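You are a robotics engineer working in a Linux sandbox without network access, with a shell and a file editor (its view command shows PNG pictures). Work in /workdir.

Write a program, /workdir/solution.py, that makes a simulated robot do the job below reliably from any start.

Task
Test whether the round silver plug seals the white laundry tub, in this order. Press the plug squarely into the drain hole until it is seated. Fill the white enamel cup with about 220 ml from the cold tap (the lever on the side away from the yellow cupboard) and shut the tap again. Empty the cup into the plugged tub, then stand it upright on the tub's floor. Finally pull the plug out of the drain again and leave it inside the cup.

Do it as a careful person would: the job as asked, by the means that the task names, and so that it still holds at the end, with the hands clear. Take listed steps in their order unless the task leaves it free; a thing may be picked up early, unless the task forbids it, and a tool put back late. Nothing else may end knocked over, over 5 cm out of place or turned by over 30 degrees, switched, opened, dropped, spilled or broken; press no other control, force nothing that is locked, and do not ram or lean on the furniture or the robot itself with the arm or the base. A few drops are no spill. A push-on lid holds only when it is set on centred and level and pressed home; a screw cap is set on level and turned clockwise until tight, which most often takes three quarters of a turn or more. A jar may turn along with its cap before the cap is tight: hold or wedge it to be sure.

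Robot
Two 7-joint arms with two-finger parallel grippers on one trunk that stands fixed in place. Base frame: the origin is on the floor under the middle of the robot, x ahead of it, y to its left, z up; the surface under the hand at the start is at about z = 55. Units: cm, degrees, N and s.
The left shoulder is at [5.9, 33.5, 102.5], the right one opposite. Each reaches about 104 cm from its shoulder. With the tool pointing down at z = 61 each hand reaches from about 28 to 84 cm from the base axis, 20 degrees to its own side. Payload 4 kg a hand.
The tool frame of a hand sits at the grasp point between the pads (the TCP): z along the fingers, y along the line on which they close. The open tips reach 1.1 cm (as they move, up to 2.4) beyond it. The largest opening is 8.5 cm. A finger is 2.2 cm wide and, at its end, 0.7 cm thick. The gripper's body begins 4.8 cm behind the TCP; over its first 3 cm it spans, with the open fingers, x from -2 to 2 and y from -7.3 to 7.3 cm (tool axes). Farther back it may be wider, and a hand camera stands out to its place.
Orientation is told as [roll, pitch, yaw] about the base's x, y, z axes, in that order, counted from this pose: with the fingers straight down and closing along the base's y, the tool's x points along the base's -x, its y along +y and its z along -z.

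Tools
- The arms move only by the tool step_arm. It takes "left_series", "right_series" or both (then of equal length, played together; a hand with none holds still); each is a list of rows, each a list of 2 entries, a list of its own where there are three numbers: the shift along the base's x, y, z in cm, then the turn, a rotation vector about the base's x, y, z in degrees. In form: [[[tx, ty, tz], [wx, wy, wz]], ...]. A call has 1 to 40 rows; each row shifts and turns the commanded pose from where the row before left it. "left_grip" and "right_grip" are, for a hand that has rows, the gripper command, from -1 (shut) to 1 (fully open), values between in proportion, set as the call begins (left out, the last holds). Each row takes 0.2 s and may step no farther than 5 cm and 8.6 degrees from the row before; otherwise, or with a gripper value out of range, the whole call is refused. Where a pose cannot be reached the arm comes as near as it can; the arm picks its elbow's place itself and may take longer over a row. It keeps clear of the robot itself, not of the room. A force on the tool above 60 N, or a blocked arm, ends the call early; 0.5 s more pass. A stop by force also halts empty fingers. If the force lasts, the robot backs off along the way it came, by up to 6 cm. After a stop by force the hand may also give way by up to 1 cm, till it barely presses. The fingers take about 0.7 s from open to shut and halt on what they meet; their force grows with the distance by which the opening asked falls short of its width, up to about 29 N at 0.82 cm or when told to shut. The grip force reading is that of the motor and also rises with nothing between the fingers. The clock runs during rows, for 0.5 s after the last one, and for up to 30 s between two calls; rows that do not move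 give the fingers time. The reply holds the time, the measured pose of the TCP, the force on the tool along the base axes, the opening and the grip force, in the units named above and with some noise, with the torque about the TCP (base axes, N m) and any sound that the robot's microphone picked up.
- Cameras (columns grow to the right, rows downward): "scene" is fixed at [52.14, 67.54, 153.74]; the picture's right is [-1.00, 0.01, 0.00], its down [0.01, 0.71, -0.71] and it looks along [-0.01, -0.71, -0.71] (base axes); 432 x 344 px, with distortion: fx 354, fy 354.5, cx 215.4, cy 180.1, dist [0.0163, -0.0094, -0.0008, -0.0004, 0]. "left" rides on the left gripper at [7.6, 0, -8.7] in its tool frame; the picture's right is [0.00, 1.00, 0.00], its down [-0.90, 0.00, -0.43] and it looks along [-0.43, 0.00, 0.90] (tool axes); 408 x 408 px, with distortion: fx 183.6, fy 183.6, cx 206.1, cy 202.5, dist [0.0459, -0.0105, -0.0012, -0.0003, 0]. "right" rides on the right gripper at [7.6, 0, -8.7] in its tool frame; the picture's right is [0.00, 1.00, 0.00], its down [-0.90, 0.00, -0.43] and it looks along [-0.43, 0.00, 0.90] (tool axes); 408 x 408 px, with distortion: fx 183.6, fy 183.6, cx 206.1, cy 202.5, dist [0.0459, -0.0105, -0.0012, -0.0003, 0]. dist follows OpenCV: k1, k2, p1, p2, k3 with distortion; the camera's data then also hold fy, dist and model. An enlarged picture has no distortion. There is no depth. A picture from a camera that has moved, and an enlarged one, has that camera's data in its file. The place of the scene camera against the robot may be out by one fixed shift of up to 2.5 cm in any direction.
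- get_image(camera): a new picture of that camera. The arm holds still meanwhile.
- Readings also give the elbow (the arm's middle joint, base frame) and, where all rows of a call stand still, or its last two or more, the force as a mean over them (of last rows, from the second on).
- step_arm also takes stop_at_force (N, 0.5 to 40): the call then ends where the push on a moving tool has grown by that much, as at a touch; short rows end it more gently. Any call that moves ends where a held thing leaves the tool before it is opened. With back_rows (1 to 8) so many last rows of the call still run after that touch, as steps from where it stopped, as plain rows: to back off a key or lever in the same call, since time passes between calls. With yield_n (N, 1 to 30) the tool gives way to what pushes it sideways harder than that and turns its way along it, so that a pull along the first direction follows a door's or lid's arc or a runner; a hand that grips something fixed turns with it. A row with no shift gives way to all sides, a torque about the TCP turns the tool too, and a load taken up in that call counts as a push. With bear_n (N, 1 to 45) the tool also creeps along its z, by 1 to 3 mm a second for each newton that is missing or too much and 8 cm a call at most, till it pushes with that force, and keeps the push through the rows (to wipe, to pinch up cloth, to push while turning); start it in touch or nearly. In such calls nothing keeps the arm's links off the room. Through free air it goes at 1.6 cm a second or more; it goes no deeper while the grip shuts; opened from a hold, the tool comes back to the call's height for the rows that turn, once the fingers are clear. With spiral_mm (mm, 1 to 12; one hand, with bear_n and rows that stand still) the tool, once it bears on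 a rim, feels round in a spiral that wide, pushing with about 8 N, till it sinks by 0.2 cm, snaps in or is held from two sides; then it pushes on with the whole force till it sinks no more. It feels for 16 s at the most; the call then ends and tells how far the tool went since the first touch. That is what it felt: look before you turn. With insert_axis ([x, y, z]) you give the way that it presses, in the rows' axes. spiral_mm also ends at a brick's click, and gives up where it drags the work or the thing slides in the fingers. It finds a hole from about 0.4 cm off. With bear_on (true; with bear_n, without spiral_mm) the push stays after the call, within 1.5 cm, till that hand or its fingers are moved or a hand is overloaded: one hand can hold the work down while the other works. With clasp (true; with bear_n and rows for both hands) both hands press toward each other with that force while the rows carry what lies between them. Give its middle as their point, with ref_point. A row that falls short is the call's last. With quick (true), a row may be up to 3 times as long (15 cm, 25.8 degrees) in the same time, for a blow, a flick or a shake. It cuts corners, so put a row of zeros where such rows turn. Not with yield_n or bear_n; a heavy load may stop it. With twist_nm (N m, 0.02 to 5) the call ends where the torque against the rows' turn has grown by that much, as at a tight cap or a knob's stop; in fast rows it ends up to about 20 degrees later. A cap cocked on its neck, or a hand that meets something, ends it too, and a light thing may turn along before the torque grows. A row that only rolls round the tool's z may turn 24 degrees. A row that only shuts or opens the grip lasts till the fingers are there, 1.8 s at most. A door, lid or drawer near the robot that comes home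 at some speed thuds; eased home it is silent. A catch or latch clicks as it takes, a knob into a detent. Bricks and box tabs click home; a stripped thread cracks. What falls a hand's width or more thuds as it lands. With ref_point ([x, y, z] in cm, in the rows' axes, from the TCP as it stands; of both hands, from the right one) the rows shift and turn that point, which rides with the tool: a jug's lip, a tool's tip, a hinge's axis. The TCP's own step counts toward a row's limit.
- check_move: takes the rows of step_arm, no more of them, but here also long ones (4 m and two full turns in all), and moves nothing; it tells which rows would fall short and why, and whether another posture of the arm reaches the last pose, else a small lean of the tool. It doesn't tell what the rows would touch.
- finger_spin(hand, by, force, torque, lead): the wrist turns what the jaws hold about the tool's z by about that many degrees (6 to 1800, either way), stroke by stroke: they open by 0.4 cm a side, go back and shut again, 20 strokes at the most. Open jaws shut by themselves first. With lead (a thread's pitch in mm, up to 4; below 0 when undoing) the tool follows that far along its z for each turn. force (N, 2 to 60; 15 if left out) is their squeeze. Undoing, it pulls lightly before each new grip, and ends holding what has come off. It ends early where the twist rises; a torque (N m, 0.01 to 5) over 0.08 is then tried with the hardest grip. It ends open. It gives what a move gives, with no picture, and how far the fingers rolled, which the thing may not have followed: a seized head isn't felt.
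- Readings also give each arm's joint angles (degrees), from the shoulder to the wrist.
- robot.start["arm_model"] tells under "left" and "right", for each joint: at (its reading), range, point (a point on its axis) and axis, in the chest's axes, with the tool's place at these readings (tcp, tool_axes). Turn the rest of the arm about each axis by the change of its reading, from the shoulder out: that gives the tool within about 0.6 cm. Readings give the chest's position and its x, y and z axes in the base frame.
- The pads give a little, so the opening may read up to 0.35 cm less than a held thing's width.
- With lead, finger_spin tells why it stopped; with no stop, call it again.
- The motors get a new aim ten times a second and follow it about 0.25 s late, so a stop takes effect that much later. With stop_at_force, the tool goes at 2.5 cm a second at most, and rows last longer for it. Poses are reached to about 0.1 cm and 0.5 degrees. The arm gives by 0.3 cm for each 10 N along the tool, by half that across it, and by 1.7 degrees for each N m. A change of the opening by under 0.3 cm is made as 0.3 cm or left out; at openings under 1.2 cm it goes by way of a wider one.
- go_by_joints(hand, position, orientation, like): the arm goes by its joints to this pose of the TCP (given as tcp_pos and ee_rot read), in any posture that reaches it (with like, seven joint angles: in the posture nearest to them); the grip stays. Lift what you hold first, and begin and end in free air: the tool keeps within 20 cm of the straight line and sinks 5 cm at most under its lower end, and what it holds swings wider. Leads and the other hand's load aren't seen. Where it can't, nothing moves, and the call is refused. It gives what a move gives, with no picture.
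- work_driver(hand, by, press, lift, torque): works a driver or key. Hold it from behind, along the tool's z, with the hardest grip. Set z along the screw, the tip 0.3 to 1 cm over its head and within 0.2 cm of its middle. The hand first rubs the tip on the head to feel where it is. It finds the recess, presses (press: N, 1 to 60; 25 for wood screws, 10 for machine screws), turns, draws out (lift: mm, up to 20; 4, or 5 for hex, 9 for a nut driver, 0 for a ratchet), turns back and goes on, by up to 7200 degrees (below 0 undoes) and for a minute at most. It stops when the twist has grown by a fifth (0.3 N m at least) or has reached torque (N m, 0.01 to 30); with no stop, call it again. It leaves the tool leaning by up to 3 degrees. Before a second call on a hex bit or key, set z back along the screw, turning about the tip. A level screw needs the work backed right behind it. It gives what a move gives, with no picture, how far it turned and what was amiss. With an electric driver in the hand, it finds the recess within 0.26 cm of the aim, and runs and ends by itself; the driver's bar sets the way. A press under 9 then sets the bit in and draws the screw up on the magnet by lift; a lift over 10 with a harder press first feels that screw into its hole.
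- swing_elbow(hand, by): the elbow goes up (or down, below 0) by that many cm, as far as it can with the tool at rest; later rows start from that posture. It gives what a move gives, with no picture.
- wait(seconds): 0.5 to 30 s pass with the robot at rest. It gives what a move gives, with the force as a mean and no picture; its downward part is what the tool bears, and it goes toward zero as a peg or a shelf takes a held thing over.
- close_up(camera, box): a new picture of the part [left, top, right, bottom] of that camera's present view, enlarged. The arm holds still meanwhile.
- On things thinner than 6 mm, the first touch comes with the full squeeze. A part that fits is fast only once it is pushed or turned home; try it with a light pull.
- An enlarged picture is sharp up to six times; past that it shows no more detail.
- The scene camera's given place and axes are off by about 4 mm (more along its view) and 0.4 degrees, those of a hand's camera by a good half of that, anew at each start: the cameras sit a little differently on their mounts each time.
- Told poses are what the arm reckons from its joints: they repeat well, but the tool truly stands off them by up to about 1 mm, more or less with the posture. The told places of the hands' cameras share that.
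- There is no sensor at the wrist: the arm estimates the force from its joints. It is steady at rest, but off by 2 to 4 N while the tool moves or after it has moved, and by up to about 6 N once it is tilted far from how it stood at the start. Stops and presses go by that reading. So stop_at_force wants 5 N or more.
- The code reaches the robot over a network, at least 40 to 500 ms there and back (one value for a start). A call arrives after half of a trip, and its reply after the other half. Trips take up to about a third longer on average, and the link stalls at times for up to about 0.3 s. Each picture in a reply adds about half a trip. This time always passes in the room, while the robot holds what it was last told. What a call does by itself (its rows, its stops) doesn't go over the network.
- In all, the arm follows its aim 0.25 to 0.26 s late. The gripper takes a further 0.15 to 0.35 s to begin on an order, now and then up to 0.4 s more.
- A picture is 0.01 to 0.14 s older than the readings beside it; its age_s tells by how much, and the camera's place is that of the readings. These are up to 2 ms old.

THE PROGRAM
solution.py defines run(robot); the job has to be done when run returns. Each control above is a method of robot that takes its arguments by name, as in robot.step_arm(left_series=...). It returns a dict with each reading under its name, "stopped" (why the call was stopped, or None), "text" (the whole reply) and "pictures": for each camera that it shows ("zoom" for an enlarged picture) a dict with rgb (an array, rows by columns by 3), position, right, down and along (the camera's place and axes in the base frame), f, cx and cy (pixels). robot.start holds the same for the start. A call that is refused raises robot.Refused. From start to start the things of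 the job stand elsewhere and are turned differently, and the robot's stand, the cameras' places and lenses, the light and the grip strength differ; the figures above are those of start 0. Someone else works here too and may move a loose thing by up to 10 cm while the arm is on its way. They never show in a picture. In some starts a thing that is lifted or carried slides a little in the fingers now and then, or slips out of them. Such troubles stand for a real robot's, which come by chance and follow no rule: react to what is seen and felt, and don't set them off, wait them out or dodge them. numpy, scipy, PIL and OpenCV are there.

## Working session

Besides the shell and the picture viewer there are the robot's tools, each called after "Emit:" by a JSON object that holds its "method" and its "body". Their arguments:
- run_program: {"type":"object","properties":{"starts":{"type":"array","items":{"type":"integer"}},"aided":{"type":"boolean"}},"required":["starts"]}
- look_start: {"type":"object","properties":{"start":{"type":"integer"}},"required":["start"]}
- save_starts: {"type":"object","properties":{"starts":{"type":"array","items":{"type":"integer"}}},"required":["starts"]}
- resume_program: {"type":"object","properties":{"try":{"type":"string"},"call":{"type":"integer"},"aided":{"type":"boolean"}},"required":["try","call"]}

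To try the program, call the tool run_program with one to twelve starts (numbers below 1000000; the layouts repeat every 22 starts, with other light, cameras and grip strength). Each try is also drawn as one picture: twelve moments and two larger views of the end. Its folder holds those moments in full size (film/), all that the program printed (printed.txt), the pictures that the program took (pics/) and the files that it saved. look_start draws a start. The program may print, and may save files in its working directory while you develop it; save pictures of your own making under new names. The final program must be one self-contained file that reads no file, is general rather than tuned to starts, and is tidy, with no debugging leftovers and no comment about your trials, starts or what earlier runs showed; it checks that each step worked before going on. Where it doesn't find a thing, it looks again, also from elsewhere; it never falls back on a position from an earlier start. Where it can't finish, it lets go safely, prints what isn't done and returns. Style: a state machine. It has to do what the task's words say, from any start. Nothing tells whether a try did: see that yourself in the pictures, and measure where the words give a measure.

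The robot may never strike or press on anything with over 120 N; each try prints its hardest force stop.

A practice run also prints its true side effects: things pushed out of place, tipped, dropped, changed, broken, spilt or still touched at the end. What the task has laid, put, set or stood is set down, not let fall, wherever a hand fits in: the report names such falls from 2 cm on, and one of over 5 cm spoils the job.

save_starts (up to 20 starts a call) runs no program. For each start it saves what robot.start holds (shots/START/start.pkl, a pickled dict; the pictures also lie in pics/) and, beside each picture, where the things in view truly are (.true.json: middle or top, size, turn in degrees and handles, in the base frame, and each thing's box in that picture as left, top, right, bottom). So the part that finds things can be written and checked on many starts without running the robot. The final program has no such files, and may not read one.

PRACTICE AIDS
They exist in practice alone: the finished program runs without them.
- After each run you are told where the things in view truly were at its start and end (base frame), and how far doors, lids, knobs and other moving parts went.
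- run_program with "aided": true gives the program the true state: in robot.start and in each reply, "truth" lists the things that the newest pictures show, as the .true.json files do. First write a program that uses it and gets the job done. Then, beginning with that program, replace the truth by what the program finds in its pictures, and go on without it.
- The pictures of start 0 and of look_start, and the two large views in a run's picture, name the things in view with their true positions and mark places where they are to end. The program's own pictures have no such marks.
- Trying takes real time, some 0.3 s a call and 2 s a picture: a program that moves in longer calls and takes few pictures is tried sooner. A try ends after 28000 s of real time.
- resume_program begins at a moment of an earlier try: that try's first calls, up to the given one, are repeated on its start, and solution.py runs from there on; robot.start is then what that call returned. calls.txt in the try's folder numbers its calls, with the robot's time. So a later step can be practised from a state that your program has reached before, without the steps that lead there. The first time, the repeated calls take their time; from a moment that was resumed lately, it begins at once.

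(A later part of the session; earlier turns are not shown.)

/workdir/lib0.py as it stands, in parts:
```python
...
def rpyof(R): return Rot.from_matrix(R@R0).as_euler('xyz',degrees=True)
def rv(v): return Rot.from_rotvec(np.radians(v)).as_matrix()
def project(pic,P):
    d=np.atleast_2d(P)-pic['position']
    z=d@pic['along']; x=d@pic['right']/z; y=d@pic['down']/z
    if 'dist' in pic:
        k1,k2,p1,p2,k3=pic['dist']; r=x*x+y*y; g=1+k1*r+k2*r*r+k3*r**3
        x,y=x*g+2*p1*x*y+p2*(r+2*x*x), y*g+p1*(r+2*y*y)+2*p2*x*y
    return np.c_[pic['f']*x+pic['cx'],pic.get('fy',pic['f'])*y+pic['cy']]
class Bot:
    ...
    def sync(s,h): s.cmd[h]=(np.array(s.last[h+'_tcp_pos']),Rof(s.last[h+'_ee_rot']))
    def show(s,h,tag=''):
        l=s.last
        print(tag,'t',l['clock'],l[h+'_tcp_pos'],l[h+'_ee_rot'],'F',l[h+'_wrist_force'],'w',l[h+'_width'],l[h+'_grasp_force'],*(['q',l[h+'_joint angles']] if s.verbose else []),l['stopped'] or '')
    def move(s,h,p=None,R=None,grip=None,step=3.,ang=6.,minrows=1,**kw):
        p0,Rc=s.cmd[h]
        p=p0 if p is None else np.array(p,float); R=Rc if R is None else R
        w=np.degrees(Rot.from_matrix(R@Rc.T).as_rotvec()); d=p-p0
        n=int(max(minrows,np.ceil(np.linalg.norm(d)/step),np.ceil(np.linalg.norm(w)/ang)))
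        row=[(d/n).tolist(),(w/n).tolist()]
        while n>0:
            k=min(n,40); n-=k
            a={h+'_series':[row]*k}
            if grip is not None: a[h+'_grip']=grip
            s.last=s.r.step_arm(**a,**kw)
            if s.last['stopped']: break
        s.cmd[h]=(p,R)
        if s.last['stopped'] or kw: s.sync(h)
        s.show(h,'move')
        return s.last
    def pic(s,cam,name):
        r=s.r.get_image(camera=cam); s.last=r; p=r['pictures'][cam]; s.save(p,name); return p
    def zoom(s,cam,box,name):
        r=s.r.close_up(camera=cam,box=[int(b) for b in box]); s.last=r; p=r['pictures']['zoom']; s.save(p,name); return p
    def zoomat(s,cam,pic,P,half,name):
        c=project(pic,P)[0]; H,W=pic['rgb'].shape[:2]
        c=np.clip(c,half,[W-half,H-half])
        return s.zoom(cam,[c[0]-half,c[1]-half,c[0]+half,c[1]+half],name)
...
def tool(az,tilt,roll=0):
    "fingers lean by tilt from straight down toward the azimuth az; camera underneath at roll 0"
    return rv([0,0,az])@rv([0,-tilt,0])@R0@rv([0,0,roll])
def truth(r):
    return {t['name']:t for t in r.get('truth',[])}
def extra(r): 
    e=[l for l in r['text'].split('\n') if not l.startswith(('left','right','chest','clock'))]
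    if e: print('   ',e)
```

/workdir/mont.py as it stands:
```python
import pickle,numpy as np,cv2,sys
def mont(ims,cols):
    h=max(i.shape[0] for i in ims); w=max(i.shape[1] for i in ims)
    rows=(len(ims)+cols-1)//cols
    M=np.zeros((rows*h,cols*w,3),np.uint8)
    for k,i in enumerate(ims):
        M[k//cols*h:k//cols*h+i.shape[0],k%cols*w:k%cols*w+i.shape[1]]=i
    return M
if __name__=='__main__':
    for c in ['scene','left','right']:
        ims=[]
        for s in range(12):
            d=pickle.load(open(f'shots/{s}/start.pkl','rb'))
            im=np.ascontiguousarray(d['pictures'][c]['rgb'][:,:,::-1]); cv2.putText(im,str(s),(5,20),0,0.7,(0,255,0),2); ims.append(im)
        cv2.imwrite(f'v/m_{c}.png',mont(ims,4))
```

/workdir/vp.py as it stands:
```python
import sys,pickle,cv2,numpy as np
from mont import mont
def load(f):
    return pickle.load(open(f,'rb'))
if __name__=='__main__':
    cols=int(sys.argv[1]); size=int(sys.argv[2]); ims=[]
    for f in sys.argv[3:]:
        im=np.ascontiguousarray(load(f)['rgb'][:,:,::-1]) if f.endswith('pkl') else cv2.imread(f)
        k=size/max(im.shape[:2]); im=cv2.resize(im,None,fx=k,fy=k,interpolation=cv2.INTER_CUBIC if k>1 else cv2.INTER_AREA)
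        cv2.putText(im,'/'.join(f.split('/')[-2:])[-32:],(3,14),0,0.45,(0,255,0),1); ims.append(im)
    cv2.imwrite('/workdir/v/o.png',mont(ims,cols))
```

View /workdir/v/o.png

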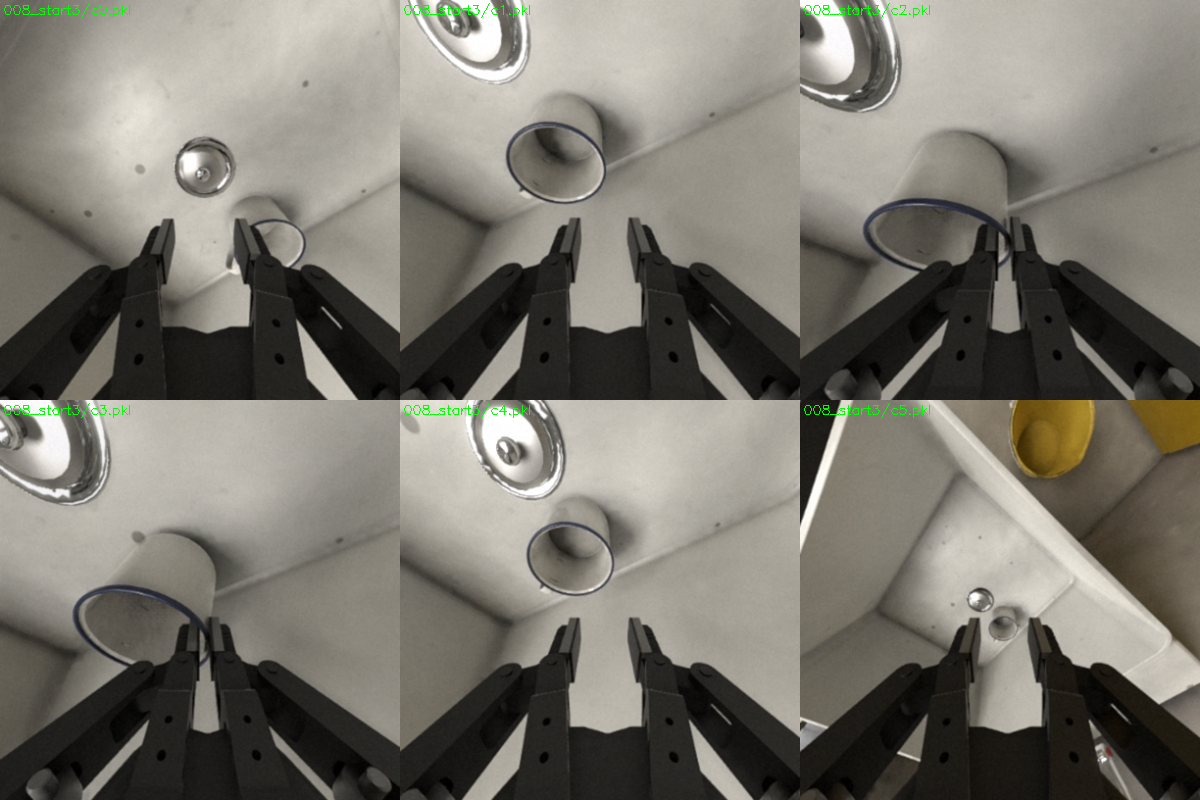

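```bash
cd /workdir; cat > solution.py <<'E'
import sys; sys.path.insert(0,'/workdir')
from lib0 import *
def run(robot):
    b=Bot(robot); h='left'
    cup=np.array([65.87,-4.74,60.])
    b.move('left',[54,8,90],tool(-48,5),grip=1)
    pl=b.pic('left','w')
    h='right'
    piv=np.array([83.5,-12.2,91]); g=np.array([83.5,-12.2,97.5]); R=tool(25,70); z=R[:,2]
    b.move(h,[50,-35,108],tool(10,45),grip=0)
    b.move(h,g-z*10,R)
    p=b.pic(h,'t0'); b.zoomat(h,p,g-[0,0,3],70,'t1')
    b.move(h,g-z*1.0,step=1.5)
    b.move(h,grip=-1,minrows=4)
    p=b.pic(h,'t2')
    b.zoomat('left',pl,cup,34,'w0')
    for a in (5,10,15,20):
        Q=rv([0,-a,0])
        b.move(h,piv+Q@(g-z*1.0-piv),Q@R,step=1); extra(b.last)
        b.zoomat('left',pl,cup,34,f'w{a}'); extra(b.last)
        p=b.pic('scene',f's{a}'); T=truth(b.last); print(b.last['clock'],T.get('cold tap',{}).get('now'),T.get('mixing cup'))
    b.move(h,g-z*1.0,R,step=1); extra(b.last)
    b.zoomat('left',pl,cup,34,f'w99')
    p=b.pic('left',f's99'); T=truth(b.last); print(b.last['clock'],T)
E
```

```text
(no output)
```

Emit:
{"method": "resume_program", "body": {"try": "runs/008_start3", "call": 72, "aided": true}}

```text
start 3: the program crashed; ended at 135 s after 13 calls; force stops 0; side effects: sink tap cold is still touched; picture: runs/009_start3/film.png
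truly, at the start (base frame, cm): plug middle [80.2, 12.9, 87.3], turned -152.0 degrees; laundry tub plug hole top [56.3, -5.0, 55.0], turned -90.0 degrees; mixing cup middle [68.0, -5.5, 59.0], turned -77.0 degrees; laundry tub middle [59.5, -5.0, 43.0], turned -90.0 degrees; laundry tub inside top [53.3, -5.0, 55.0], turned -90.0 degrees; tap spout middle [75.7, -5.0, 113.0], turned to 0.0 degrees (shut 0.0, open 60.0)
truly, at the end (base frame, cm): plug middle [56.1, -5.2, 56.3], turned 176.0 degrees; laundry tub plug hole top [56.3, -5.0, 55.0], turned -90.0 degrees; mixing cup middle [65.9, -6.5, 59.0], turned -72.0 degrees; laundry tub middle [59.5, -5.0, 43.0], turned -90.0 degrees; laundry tub inside top [53.3, -5.0, 55.0], turned -90.0 degrees; cold tap middle [83.5, -11.3, 93.1], turned to 0.8 degrees (shut 0.0, open 85.0); hot tap middle [83.5, 1.4, 93.1], turned to 0.0 degrees (shut 0.0, open 85.0); tap spout middle [75.7, -5.0, 113.0], turned to 0.0 degrees (shut 0.0, open 60.0)
truly, parts that move: tap spout turns from 0 (shut) to 60 (open) degrees: 0 at the start, 0 to 0 on the way, 0 at the end; hot tap turns from 0 (shut) to 85 (open) degrees: 0 at the start, 0 to 0 on the way, 0 at the end; cold tap turns from 0 (shut) to 85 (open) degrees: -0 at the start, -0 to 0.8 on the way, 0.8 at the end
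move t 119.7 [54.03, 7.92, 89.87] [-0.3, -4.9, -47.8] F [0.1, 2.0, -1.3] w 8.51 0.0 
move t 123.1 [50.01, -34.9, 107.93] [-0.2, -44.9, 9.8] F [-1.5, -1.0, -0.3] w 4.22 0.0 
move t 126.5 [75.04, -16.21, 100.9] [-0.3, -70.1, 25.2] F [-3.8, -0.3, -0.4] w 4.22 0.0 
move t 129.8 [82.64, -12.7, 97.79] [-0.1, -70.1, 25.0] F [-2.4, -0.9, 0.2] w 4.22 0.1 
move t 132.0 [82.6, -12.6, 97.82] [3.8, -70.1, 21.8] F [-2.9, 0.8, 1.5] w 1.48 26.8 
move t 134.1 [82.53, -12.61, 97.82] [3.7, -70.4, 22.2] F [-1.4, 2.0, 0.9] w 1.48 26.6 
    ['6.01 times; it has an f, cx and cy of its own']
Traceback (most recent call last):
  File "solution.py", line 21, in run
    p=b.pic('scene',f's{a}'); T=truth(b.last); print(b.last['clock'],T.get('cold tap',{}).get('now'),T.get('mixing cup'))
                                                     ~~~~~~^^^^^^^^^
KeyError: 'clock'
```

```bash
cd /workdir; d=$(ls -d runs/*|tail -1); cut -c1-250 $d/printed.txt; tail -1 $d/calls.txt; python3 vp.py 4 400 $d/t[0-2].pkl $d/s20.pkl $d/w{0,5,10,15,20,99}.pkl $d/s99.pkl
```

```text
move t 119.7 [54.03, 7.92, 89.87] [-0.3, -4.9, -47.8] F [0.1, 2.0, -1.3] w 8.51 0.0 
move t 123.1 [50.01, -34.9, 107.93] [-0.2, -44.9, 9.8] F [-1.5, -1.0, -0.3] w 4.22 0.0 
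move t 126.5 [75.04, -16.21, 100.9] [-0.3, -70.1, 25.2] F [-3.8, -0.3, -0.4] w 4.22 0.0 
move t 129.8 [82.64, -12.7, 97.79] [-0.1, -70.1, 25.0] F [-2.4, -0.9, 0.2] w 4.22 0.1 
move t 132.0 [82.6, -12.6, 97.82] [3.8, -70.1, 21.8] F [-2.9, 0.8, 1.5] w 1.48 26.8 
move t 134.1 [82.53, -12.61, 97.82] [3.7, -70.4, 22.2] F [-1.4, 2.0, 0.9] w 1.48 26.6 
    ['6.01 times; it has an f, cx and cy of its own']
Traceback (most recent call last):
  File "solution.py", line 21, in run
    p=b.pic('scene',f's{a}'); T=truth(b.last); print(b.last['clock'],T.get('cold tap',{}).get('now'),T.get('mixing cup'))
                                                     ~~~~~~^^^^^^^^^
KeyError: 'clock'
85 135.1 s get_imageTraceback (most recent call last):
  File "/workdir/vp.py", line 8, in <module>
    im=np.ascontiguousarray(load(f)['rgb'][:,:,::-1]) if f.endswith('pkl') else cv2.imread(f)
                            ~~~~^^^
  File "/workdir/vp.py", line 4, in load
    return pickle.load(open(f,'rb'))
                       ~~~~^^^^^^^^
FileNotFoundError: [Errno 2] No such file or directory: 'runs/009_start3/s20.pkl'
```

View /workdir/v/o.png

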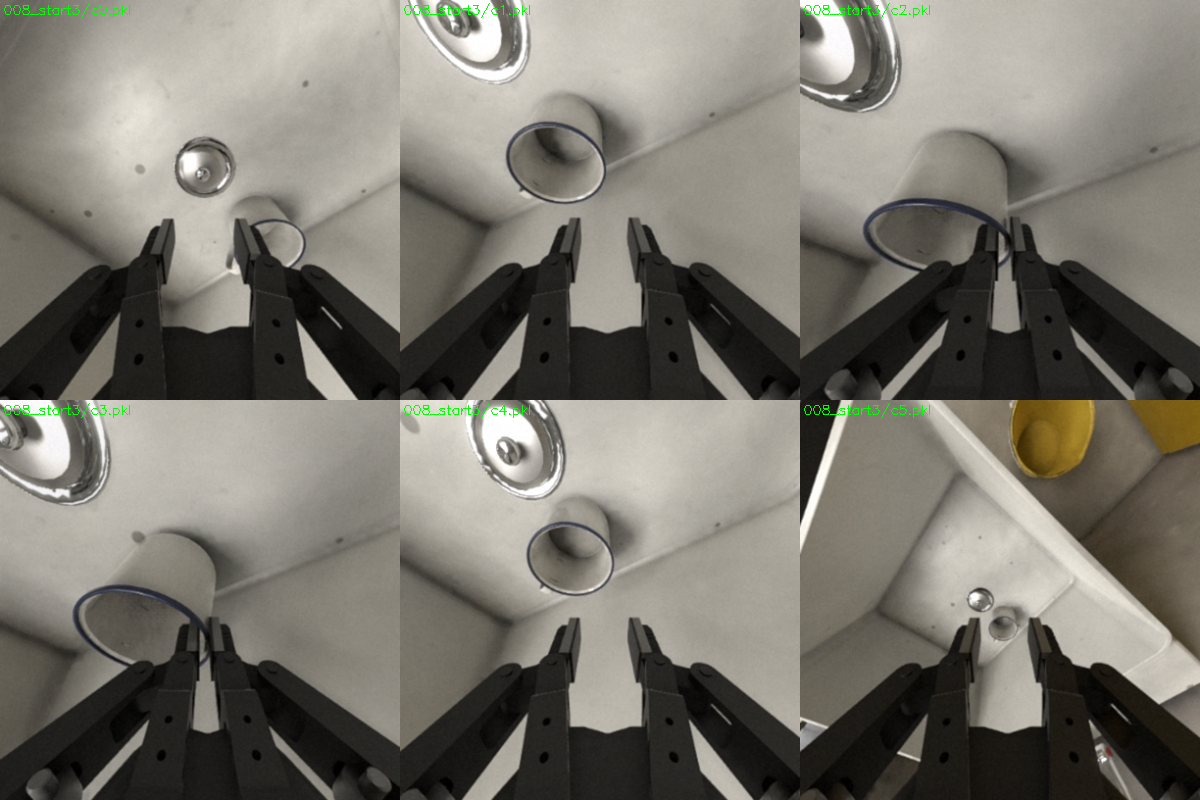

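```bash
cd /workdir; python3 - <<'E'
s=open('lib0.py').read()
s=s.replace("r=s.r.get_image(camera=cam); s.last=r;","r=s.r.get_image(camera=cam); s.last={**s.last,**r};").replace("box=[int(b) for b in box]); s.last=r;","box=[int(b) for b in box]); s.last={**s.last,**r};")
open('lib0.py','w').write(s)
s=open('solution.py').read()
s=s.replace("for a in (5,10,15,20)","for a in (5,10,15,20,25)").replace("T=truth(b.last); print(b.last['clock'],T.get('cold","T=truth(b.last); print(b.last['text'],b.last['right_ft_torque'],T.get('cold")
open('solution.py','w').write(s)
E
```

```text
(no output)
```

Emit:
{"method": "resume_program", "body": {"try": "runs/008_start3", "call": 72, "aided": true}}

```text
start 3: the program ran to its end; ended at 147 s after 28 calls; force stops 0; side effects: sink tap cold is still touched; picture: runs/010_start3/film.png
truly, at the start (base frame, cm): plug middle [80.2, 12.9, 87.3], turned -152.0 degrees; laundry tub plug hole top [56.3, -5.0, 55.0], turned -90.0 degrees; mixing cup middle [68.0, -5.5, 59.0], turned -77.0 degrees; laundry tub middle [59.5, -5.0, 43.0], turned -90.0 degrees; laundry tub inside top [53.3, -5.0, 55.0], turned -90.0 degrees; tap spout middle [75.7, -5.0, 113.0], turned to 0.0 degrees (shut 0.0, open 60.0)
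truly, at the end (base frame, cm): plug middle [56.1, -5.2, 56.3], turned 176.0 degrees; laundry tub plug hole top [56.3, -5.0, 55.0], turned -90.0 degrees; mixing cup middle [65.9, -6.5, 59.0], turned -72.0 degrees; laundry tub middle [59.5, -5.0, 43.0], turned -90.0 degrees; laundry tub inside top [53.3, -5.0, 55.0], turned -90.0 degrees; cold tap middle [83.5, -11.3, 93.1], turned to -0.0 degrees (shut 0.0, open 85.0); hot tap middle [83.5, 1.4, 93.1], turned to 0.0 degrees (shut 0.0, open 85.0); tap spout middle [75.7, -5.0, 113.0], turned to 0.0 degrees (shut 0.0, open 60.0)
truly, parts that move: tap spout turns from 0 (shut) to 60 (open) degrees: 0 at the start, 0 to 0 on the way, 0 at the end; hot tap turns from 0 (shut) to 85 (open) degrees: 0 at the start, 0 to 0 on the way, 0 at the end; cold tap turns from 0 (shut) to 85 (open) degrees: -0 at the start, -0 to 6.7 on the way, -0 at the end
, 'handles': [[67.6, -11.9, 60.1]]}
move t 138.3 [82.08, -12.67, 97.75] [0.4, -74.7, 26.7] F [1.1, 5.8, -0.5] w 1.44 27.1 
    ['6.01 times; it has an f, cx and cy of its own']
taken [0.89, 0.22, 0.2] 4.6 {'name': 'mixing cup', 'centre': [65.9, -6.5, 59.0], 'size': [11.8, 8.6, 8.0], 'yaw': -72.0, 'tilt': 0, 'foot_top_z': [55.0, 63.0], 'handles': [[67.6, -11.9, 60.1]]}
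move t 140.4 [81.95, -12.69, 97.7] [-1.2, -75.9, 28.8] F [1.3, 7.3, -0.5] w 1.44 26.7 
    ['6.01 times; it has an f, cx and cy of its own']
taken [0.93, 0.17, 0.15] 5.8 {'name': 'mixing cup', 'centre': [65.9, -6.5, 59.0], 'size': [11.8, 8.6, 8.0], 'yaw': -72.0, 'tilt': 0, 'foot_top_z': [55.0, 63.0], 'handles': [[67.6, -11.9, 60.1]]}
move t 142.5 [81.84, -12.7, 97.69] [-2.8, -76.8, 30.7] F [1.1, 7.1, -0.2] w 1.44 26.8 
    ['6.01 times; it has an f, cx and cy of its own']
taken [0.86, 0.1, 0.15] 6.7 {'name': 'mixing cup', 'centre': [65.9, -6.5, 59.0], 'size': [11.8, 8.6, 8.0], 'yaw': -72.0, 'tilt': 0, 'foot_top_z': [55.0, 63.0], 'handles': [[67.6, -11.9, 60.1]]}
move t 145.6 [83.2, -12.44, 98.15] [14.1, -53.0, 15.7] F [-32.6, 2.3, -5.1] w 1.41 27.0 
145.6 {'plug': {'name': 'plug', 'centre': [56.1, -5.2, 56.3], 'size': [6.8, 6.8, 2.7], 'yaw': 176.0, 'tilt': 0, 'foot_top_z': [55.0, 57.7], 'handles': [[56.1, -5.2, 57.2]]}, 'laundry tub plug hole': {'name': 'laundry tub plug hole', 'top': [56.3, -5.0, 55.0], 'size': [2.4, 2.4], 'yaw': -90.0}, 'mixing cup': {'name': 'mixing cup', 'centre': [65.9, -6.5, 59.0], 'size': [11.8, 8.6, 8.0], 'yaw': -72.0, 'tilt': 0, 'foot_top_z': [55.0, 63.0], 'handles': [[67.6, -11.9, 60.1]]}, 'laundry tub': {'name': 'laundry tub', 'centre': [59.5, -5.0, 43.0], 'size': [56.0, 61.3, 86.0], 'yaw': -90.0, 'tilt': 0, 'foot_top_z': [0.0, 86.0]}, 'laundry tub inside': {'name': 'laundry tub inside', 'top': [53.3, -5.0, 55.0], 'size': [50.4, 43.4], 'yaw': -90.0}, 'cold tap': {'name': 'cold tap', 'centre': [83.5, -11.3, 93.1], 'handles': [[83.5, -12.2, 97.5]], 'moves': 'turns', 'axis': [0.0, -1.0, 0.0], 'pivot': [83.5, -9.1, 91.0], 'now': -0.0, 'shut_open': [0.0, 85.0]}, 'hot tap': {'name': 'hot tap', 'centre': [83.5, 1.4, 93.1], 'handles': [[83.5, 2.2, 97.5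]], 'moves': 'turns', 'axis': [0.0, -1.0, 0.0], 'pivot': [83.5, -0.9, 91.0], 'now': 0.0, 'shut_open': [0.0, 85.0]}, 'tap spout': {'name': 'tap spout', 'centre': [75.7, -5.0, 113.0], 'handles': [[64.5, -5.0, 109.3]], 'moves': 'turns', 'axis': [0.0, 0.0, 1.0], 'pivot': [83.5, -5.0, 95.0], 'now': 0.0, 'shut_open': [0.0, 60.0]}}
```

```bash
cd /workdir; d=$(ls -d runs/*|tail -1); tail -1 $d/calls.txt; python3 vp.py 4 400 $d/t[0-2].pkl $d/s20.pkl $d/w{0,5,10,15,20,25,99}.pkl $d/s99.pkl; cut -c1-120 $d/printed.txt
```

```text
100 146.5 s get_image
move t 119.7 [54.02, 7.98, 89.91] [-0.3, -4.9, -47.9] F [-0.1, 2.1, -1.1] w 8.51 0.1 
move t 123.1 [50.0, -34.96, 107.91] [-0.1, -45.2, 9.8] F [-1.3, -0.9, -0.5] w 4.22 0.1 
move t 126.5 [75.05, -16.15, 100.93] [0.5, -70.2, 24.6] F [-3.5, 0.4, -0.5] w 4.22 0.1 
move t 129.8 [82.66, -12.71, 97.78] [0.6, -70.1, 24.5] F [-2.1, -1.0, 0.2] w 4.22 0.1 
move t 132.0 [82.58, -12.62, 97.83] [3.7, -70.1, 21.7] F [-3.0, 1.0, 0.8] w 1.48 27.5 
move t 134.1 [82.51, -12.63, 97.83] [3.6, -70.5, 22.1] F [-1.6, 1.5, 1.0] w 1.48 26.5 
    ['6.01 times; it has an f, cx and cy of its own']
taken [0.87, 0.34, -0.04] 0.8 {'name': 'mixing cup', 'centre': [65.9, -6.5, 59.0], 'size': [11.8, 8.6, 8.0], 'yaw': -72.
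move t 136.3 [82.34, -12.64, 97.79] [2.5, -72.5, 23.9] F [-0.5, 3.9, 0.8] w 1.44 26.7 
    ['6.01 times; it has an f, cx and cy of its own']
taken [0.78, 0.39, 0.11] 2.6 {'name': 'mixing cup', 'centre': [65.9, -6.5, 59.0], 'size': [11.8, 8.6, 8.0], 'yaw': -72.0
move t 138.3 [82.08, -12.67, 97.75] [0.4, -74.7, 26.7] F [1.1, 5.8, -0.5] w 1.44 27.1 
    ['6.01 times; it has an f, cx and cy of its own']
taken [0.89, 0.22, 0.2] 4.6 {'name': 'mixing cup', 'centre': [65.9, -6.5, 59.0], 'size': [11.8, 8.6, 8.0], 'yaw': -72.0,
move t 140.4 [81.95, -12.69, 97.7] [-1.2, -75.9, 28.8] F [1.3, 7.3, -0.5] w 1.44 26.7 
    ['6.01 times; it has an f, cx and cy of its own']
taken [0.93, 0.17, 0.15] 5.8 {'name': 'mixing cup', 'centre': [65.9, -6.5, 59.0], 'size': [11.8, 8.6, 8.0], 'yaw': -72.0
move t 142.5 [81.84, -12.7, 97.69] [-2.8, -76.8, 30.7] F [1.1, 7.1, -0.2] w 1.44 26.8 
    ['6.01 times; it has an f, cx and cy of its own']
taken [0.86, 0.1, 0.15] 6.7 {'name': 'mixing cup', 'centre': [65.9, -6.5, 59.0], 'size': [11.8, 8.6, 8.0], 'yaw': -72.0,
move t 145.6 [83.2, -12.44, 98.15] [14.1, -53.0, 15.7] F [-32.6, 2.3, -5.1] w 1.41 27.0 
145.6 {'plug': {'name': 'plug', 'centre': [56.1, -5.2, 56.3], 'size': [6.8, 6.8, 2.7], 'yaw': 176.0, 'tilt': 0, 'foot_to
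```

View /workdir/v/o.png

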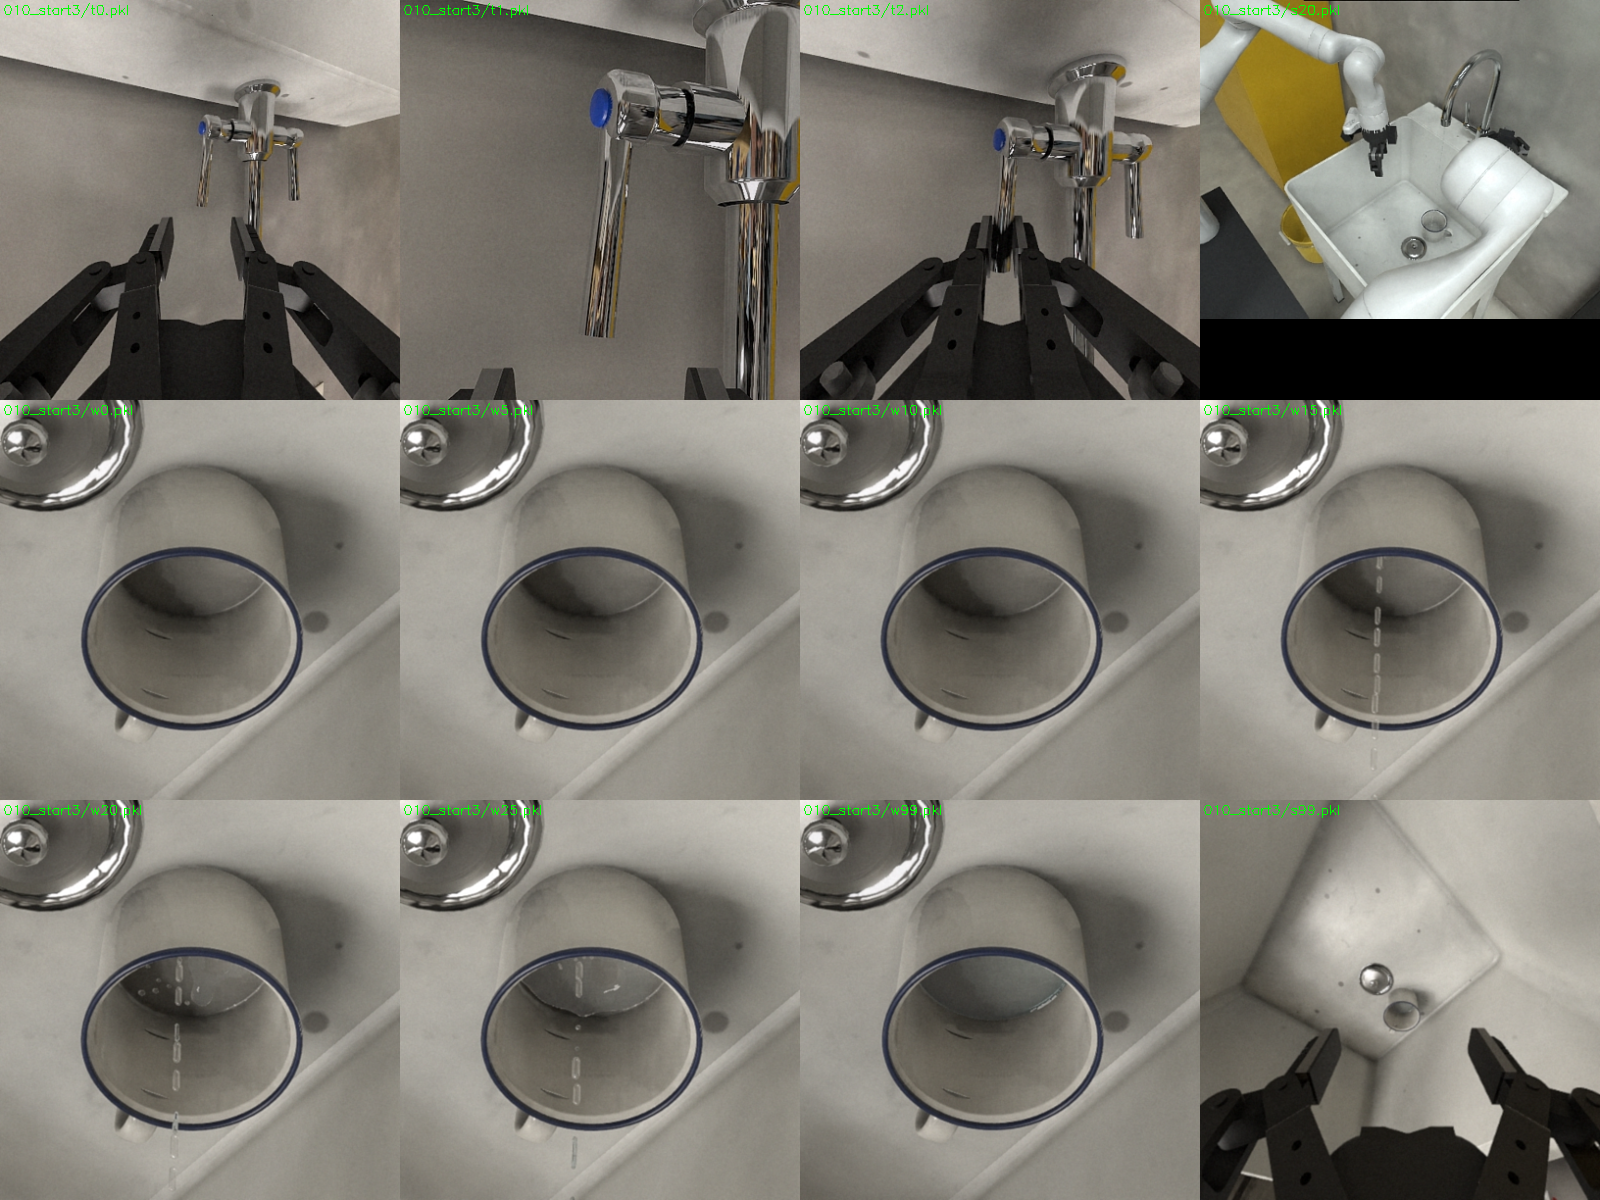

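```bash
cd /workdir; python3 - <<'E'
s=open('lib0.py').read()
s=s[:s.index('def extra')]+'''def extra(r):
    import re
    e=[l for l in r['text'].split('\\n') if not re.match(r'(left|right)_[a-z_ ]+: |chest|clock|(left|right) joints allow|.* times; it has',l)]
    if e: print('   ',e)
'''
s=s.replace("        s.show(h,'move')\n","        s.show(h,'move'); extra(s.last)\n")
open('lib0.py','w').write(s)
E
cat > solution.py <<'E'
import sys; sys.path.insert(0,'/workdir')
from lib0 import *
def run(robot):
    b=Bot(robot); b.verbose=True
    cup=np.array([65.87,-4.74,60.])
    b.move('left',[54,8,90],tool(-48,5),grip=1)
    pl=b.pic('left','w')
    h='right'
    piv=np.array([83.5,-12.2,91]); g=np.array([83.5,-12.2,97.5]); R=tool(25,70); z=R[:,2]
    b.move(h,[50,-35,108],tool(10,45),grip=0)
    b.move(h,g-z*10,R)
    b.move(h,g-z*1.0,step=1.5)
    b.move(h,grip=-1,minrows=4)
    b.zoomat('left',pl,cup,34,'w0')
    for a in (5,10,15):
        Q=rv([0,-a,0])
        b.move(h,piv+Q@(g-z*1.0-piv),Q@R,step=1); print(b.last['text'])
        p=b.pic('left',f's{a}'); T=truth(b.last); print(T.get('cold tap',{}).get('now'))
E
```

```text
(no output)
```

Emit:
{"method": "resume_program", "body": {"try": "runs/008_start3", "call": 72, "aided": true}}

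```text
start 3: the program ran to its end; ended at 136 s after 13 calls; force stops 0; side effects: sink tap cold is still touched; picture: runs/011_start3/film.png
truly, at the start (base frame, cm): plug middle [80.2, 12.9, 87.3], turned -152.0 degrees; laundry tub plug hole top [56.3, -5.0, 55.0], turned -90.0 degrees; mixing cup middle [68.0, -5.5, 59.0], turned -77.0 degrees; laundry tub middle [59.5, -5.0, 43.0], turned -90.0 degrees; laundry tub inside top [53.3, -5.0, 55.0], turned -90.0 degrees; tap spout middle [75.7, -5.0, 113.0], turned to 0.0 degrees (shut 0.0, open 60.0)
truly, at the end (base frame, cm): plug middle [56.1, -5.2, 56.3], turned 176.0 degrees; laundry tub plug hole top [56.3, -5.0, 55.0], turned -90.0 degrees; mixing cup middle [65.9, -6.5, 59.0], turned -72.0 degrees; laundry tub middle [59.5, -5.0, 43.0], turned -90.0 degrees; laundry tub inside top [53.3, -5.0, 55.0], turned -90.0 degrees; cold tap middle [83.3, -11.3, 93.1], turned to 4.9 degrees (shut 0.0, open 85.0); hot tap middle [83.5, 1.4, 93.1], turned to 0.0 degrees (shut 0.0, open 85.0); tap spout middle [75.7, -5.0, 113.0], turned to 0.0 degrees (shut 0.0, open 60.0)
truly, parts that move: tap spout turns from 0 (shut) to 60 (open) degrees: 0 at the start, 0 to 0 on the way, 0 at the end; hot tap turns from 0 (shut) to 85 (open) degrees: 0 at the start, 0 to 0 on the way, 0 at the end; cold tap turns from 0 (shut) to 85 (open) degrees: -0 at the start, -0 to 4.9 on the way, 4.9 at the end
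0.01, 102.48]
chest axes: [[1.0, 0.0, 0.0], [0.0, 1.0, -0.0001], [0.0, 0.0001, 1.0]]
0.5
move t 133.9 [82.35, -12.62, 97.85] [1.9, -72.6, 24.3] F [1.1, 4.3, -0.9] w 1.44 26.5 q [174.1, -48.0, 161.5, 94.9, 26.8, -32.1, 175.6] 
    ['right hand out of reach, approached as far as the arm can: row 1 (row 1: joint 1, 7 at its end (1 is at the shoulder); short by 0.4 cm and 3.0 degrees)']
clock: 133.9
left_tcp_pos: [54.02, 8.01, 89.94]
left_ee_rot: [-0.3, -5.0, -47.9]
left_wrist_force: [-0.3, 0.8, -1.1]
left_ft_torque: [-0.14, -0.07, 0.1]
left_width: 8.51
left_grasp_force: 0.1
left_joint angles: [-6.5, 53.3, -66.4, 83.2, 50.5, 70.8, 164.1]
left_elbow: [39.11, 37.69, 128.1]
right_tcp_pos: [82.35, -12.62, 97.85]
right_ee_rot: [1.9, -72.6, 24.3]
right_wrist_force: [1.1, 4.3, -0.9]
right_ft_torque: [0.81, -0.25, -0.15]
right_width: 1.44
right_grasp_force: 26.5
right_joint angles: [174.1, -48.0, 161.5, 94.9, 26.8, -32.1, 175.6]
right_elbow: [37.1, -34.4, 130.82]
right hand out of reach, approached as far as the arm can: row 1 (row 1: joint 1, 7 at its end (1 is at the shoulder); short by 0.4 cm and 3.0 degrees)
right joints allow a turn about the tool's z of: [360.0, 0.0]
chest position: [-0.0, 0.01, 102.48]
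chest axes: [[1.0, 0.0, 0.0], [0.0, 1.0, -0.0001], [0.0, 0.0001, 1.0]]
2.5
move t 135.5 [82.05, -12.64, 97.79] [-0.6, -75.0, 27.3] F [1.4, 5.5, 0.2] w 1.44 27.5 q [175.0, -48.6, 163.7, 96.3, 27.6, -37.2, 175.4] 
    ['right hand out of reach, approached as far as the arm can: row 1 (row 1: joint 1, 7 at its end (1 is at the shoulder); short by 0.5 cm and 3.0 degrees)']
clock: 135.5
left_tcp_pos: [54.03, 8.01, 89.94]
left_ee_rot: [-0.3, -5.0, -47.9]
left_wrist_force: [0.1, 0.8, -1.2]
left_ft_torque: [-0.13, -0.01, 0.08]
left_width: 8.51
left_grasp_force: 0.0
left_joint angles: [-6.5, 53.3, -66.4, 83.2, 50.5, 70.8, 164.1]
left_elbow: [39.11, 37.69, 128.1]
right_tcp_pos: [82.05, -12.64, 97.79]
right_ee_rot: [-0.6, -75.0, 27.3]
right_wrist_force: [1.4, 5.5, 0.2]
right_ft_torque: [0.86, 0.37, 0.04]
right_width: 1.44
right_grasp_force: 27.5
right_joint angles: [175.0, -48.6, 163.7, 96.3, 27.6, -37.2, 175.4]
right_elbow: [37.5, -33.99, 130.4]
right hand out of reach, approached as far as the arm can: row 1 (row 1: joint 1, 7 at its end (1 is at the shoulder); short by 0.5 cm and 3.0 degrees)
right joints allow a turn about the tool's z of: [360.0, 0.0]
chest position: [-0.0, 0.01, 102.48]
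chest axes: [[1.0, 0.0, -0.0001], [0.0, 1.0, -0.0002], [0.0001, 0.0002, 1.0]]
4.8
```

```bash
cd /workdir; cat > tr.py <<'E'
import json,pickle,numpy as np
from lib0 import *
def start(s):
    T={}
    for c in ['scene','left','right']:
        for t in json.load(open(f'/workdir/shots/{s}/pics/000_{c}.true.json'))['things']: T.setdefault(t['name'],t)
    d=pickle.load(open(f'/workdir/shots/{s}/start.pkl','rb'))
    return d,T
def tubframe(T):
    h=T['laundry tub plug hole']; a=h['yaw']+90
    return np.array([h['top'][0],h['top'][1],0.]),rv([0,0,a])
E
cat > ortho.py <<'E'
from tr import *
import cv2
from mont import mont
ims=[]
for s,c in [(1,'left'),(5,'left'),(3,'left'),(5,'right'),(3,'right'),(21,'right')]:
    d,T=start(s); o,Q=tubframe(T); pic=d['pictures'][c]
    k=2.2; U,V=np.meshgrid(np.arange(70,-130,-1/k),np.arange(130,-130,-1/k),indexing='ij')
    P=np.stack([U,V,0*U],-1).reshape(-1,3)@Q.T+o
    uv=project(pic,P); dd=P-pic['position']; bad=(dd@pic['along'])<0.45*np.linalg.norm(dd,axis=1); uv[bad]=-9
    uv=uv.reshape(*U.shape,2).astype(np.float32)
    im=cv2.remap(pic['rgb'][:,:,::-1],uv[...,0],uv[...,1],1)
    for u in range(60,-130,-20):
        y=int((70-u)*k); im[y,::4]=(0,255,0); cv2.putText(im,str(u),(0,y),0,.35,(0,255,255))
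    for v in range(120,-130,-20):
        x=int((130-v)*k); im[::4,x]=(0,255,0); cv2.putText(im,str(v),(x,10),0,.35,(0,255,255))
    ims.append(im); print(s,c,(pic['position']-o)@Q)
cv2.imwrite('v/o.png',mont(ims,3))
ims=[np.ascontiguousarray(start(s)[0]['pictures']['scene']['rgb'][:,:,::-1]) for s in (13,17,18,20,21,25,26,35,39)]
cv2.imwrite('v/o2.png',mont(ims,3))
E
python3 ortho.py
```

```text
1 left [ 15.62705986  71.78548043 119.73      ]
5 left [-24.99  54.13 121.96]
3 left [-28.93  19.05 128.53]
5 right [-26.29 -18.8  127.61]
3 right [-29.41 -10.2  125.45]
21 right [-37.62  25.14 119.79]
```

View /workdir/v/o.png

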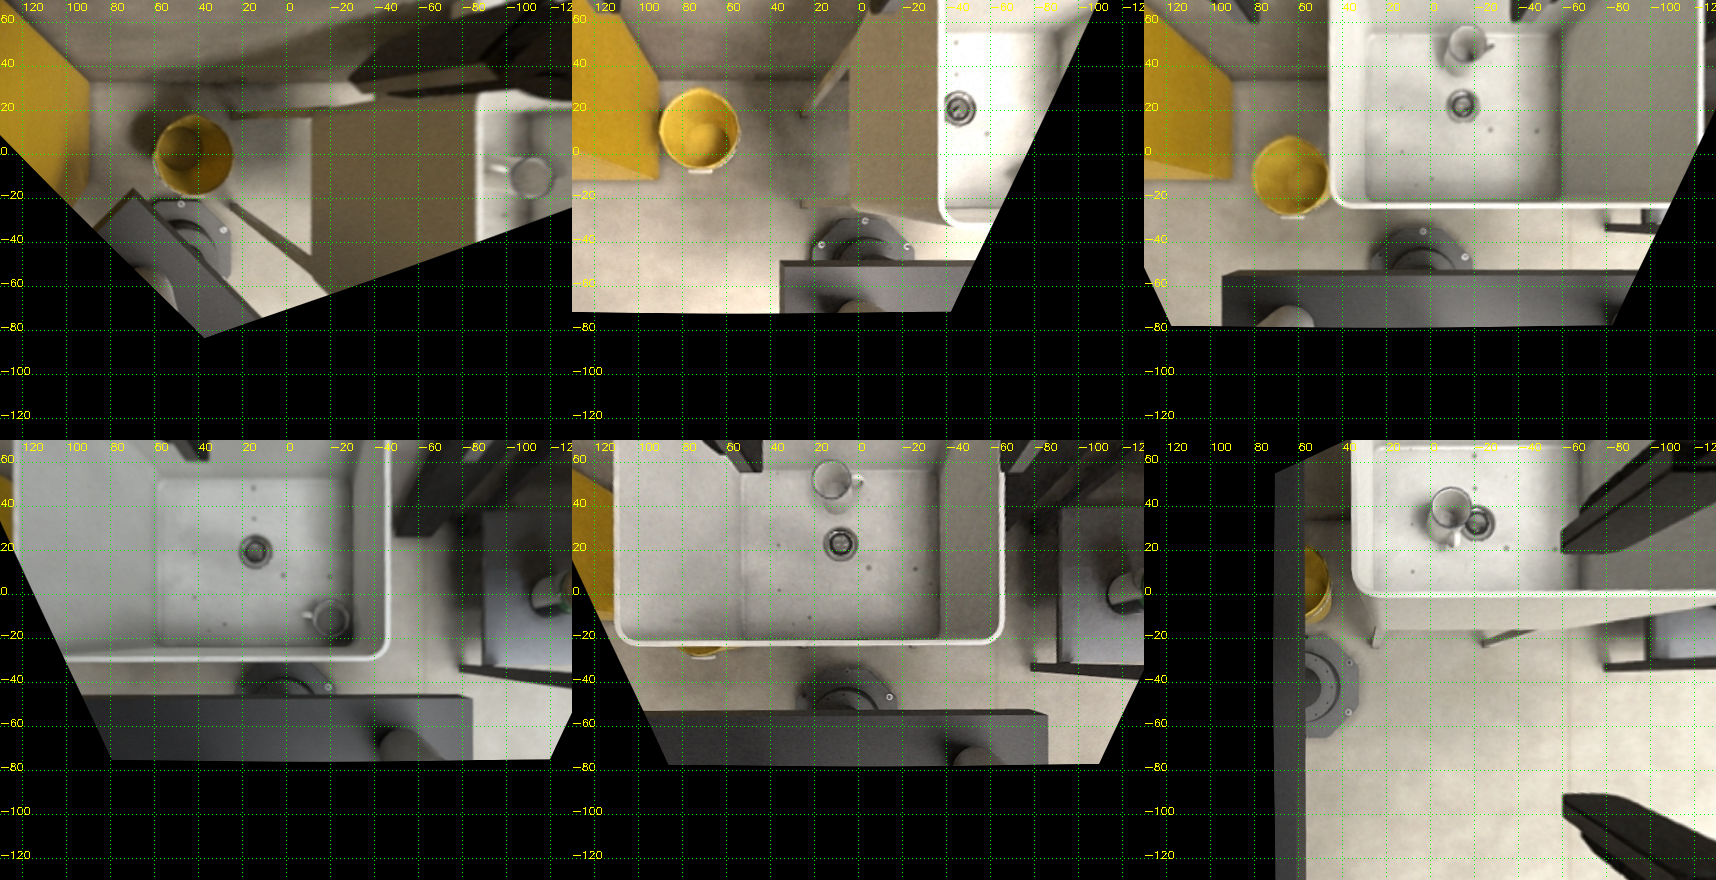

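View /workdir/v/o2.png

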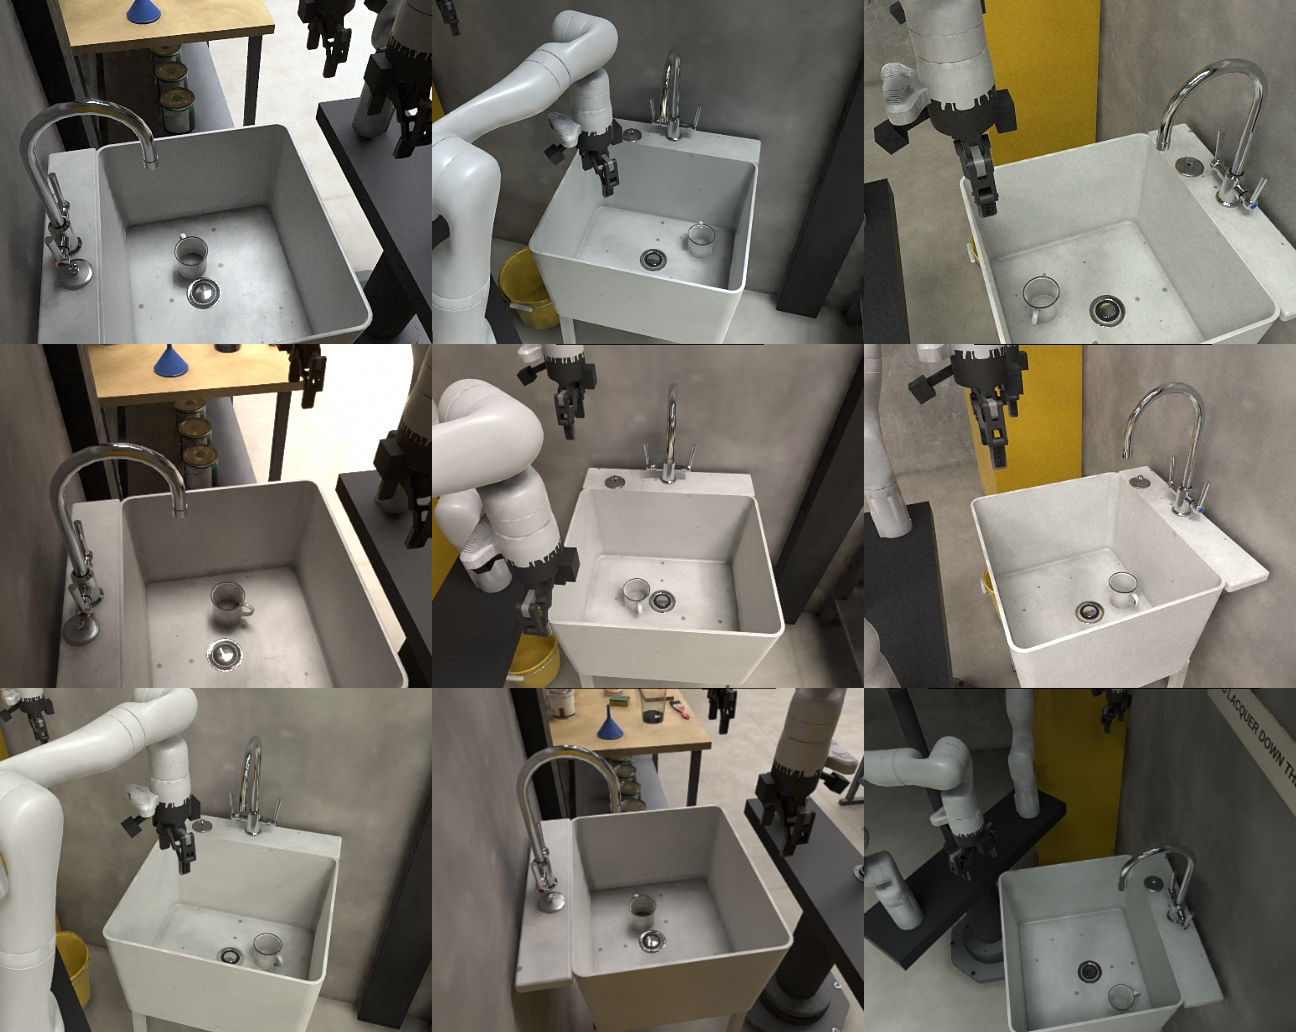

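```bash
cd /workdir; cat > kin.py <<'E'
import numpy as np
from scipy.spatial.transform import Rotation as Rot
class Arm:
    def __init__(s,model,chest):
        s.at=np.array(model['at']); s.lo,s.hi=np.array(model['range']).T
        s.pt=np.array(model['point'])+chest; ax=np.array(model['axis']); s.ax=ax/np.linalg.norm(ax,axis=1)[:,None]
        s.tcp=np.array(model['tcp'])+chest; s.R=Rot.from_matrix(np.array(model['tool_axes']).T).as_matrix()
        s.K=np.array([np.cross(np.eye(3),a) for a in s.ax]); s.K2=s.K@s.K
    def fk(s,q):
        q=np.atleast_2d(q); a=np.radians(q-s.at); n=len(q)
        Q=np.broadcast_to(np.eye(3),(n,3,3)); p=np.broadcast_to(s.pt[0],(n,3)); P=[];A=[]
        nxt=np.vstack([s.pt[1:],s.tcp])
        for i in range(7):
            P.append(p); A.append(Q@s.ax[i])
            Q=Q@(np.eye(3)+np.sin(a[:,i,None,None])*s.K[i]+(1-np.cos(a[:,i,None,None]))*s.K2[i])
            p=p+Q@(nxt[i]-s.pt[i])
        return p,Q@s.R,np.stack(P,1),np.stack(A,1)
    def ik(s,q,p,R,it=40):
        q=np.array(np.atleast_2d(q),float)
        for k in range(it):
            pc,Rc,P,A=s.fk(q)
            e=np.c_[(p-pc)/30,Rot.from_matrix(R@Rc.transpose(0,2,1)).as_rotvec()]
            J=np.concatenate([np.cross(A,pc[:,None]-P)/30,A],2)
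            d=(J@np.linalg.solve(J.transpose(0,2,1)@J+1e-3*np.eye(6),e[...,None]))[...,0]
            d*=np.minimum(1,0.4/np.maximum(np.abs(d).max(1,keepdims=True),1e-9))
            q=np.clip(q+np.degrees(d),s.lo,s.hi)
        return q,np.linalg.norm(e,axis=1)*30
E
cat > solution.py <<'E'
import sys; sys.path.insert(0,'/workdir')
from lib0 import *
from kin import *
def run(robot):
    b=Bot(robot); b.verbose=True
    A={h:Arm(robot.start['arm_model'][h],np.array(robot.start['chest position'])) for h in ('left','right')}
    def go(h,p,R,q0):
        q,e=A[h].ik(q0,np.array(p,float),R); q=q[0]; print('plan',q.round(1),e)
        b.last=robot.go_by_joints(hand=h,position=list(p),orientation=rpyof(R).tolist(),like=q.tolist()); b.sync(h); b.show(h,'go'); extra(b.last)
        print('fk err',A[h].fk(b.last[h+'_joint angles'])[0]-b.last[h+'_tcp_pos'])
    go('right',[45,-20,105],tool(0,0),b.last['right_joint angles'])
    go('left',[45,20,118],tool(-90,65),[20,10,20,100,40,0,100])
    p=b.pic('left','h0'); b.zoomat('left',p,[45,-20,118],70,'h1')
    b.move('right',grip=-0.55,minrows=4)
    go('right',[45,-20,105],tool(90,0),b.last['right_joint angles'])
    p=b.pic('left','h2'); b.zoomat('left',p,[45,-20,118],70,'h3');  b.zoomat('left',p,[45,-20,109],34,'h4')
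    q=np.array(b.last['right_joint angles'])
    go('right',[45,-20,105],tool(90,0),q+[30,0,30,0,0,0,0])
    go('right',[45,-19,105],tool(90,0),b.last['right_joint angles'])
    go('right',[45,-19,105],tool(90,0),q+[0,0,0,0,-180,-2*q[5],-180])
    for k in range(6):
        b.move('right',minrows=10)
    b.last=robot.swing_elbow(hand='right',by=-5); b.show('right'); extra(b.last)
    for k in range(3):
        b.move('right',minrows=10)
E
```

```text
(no output)
```

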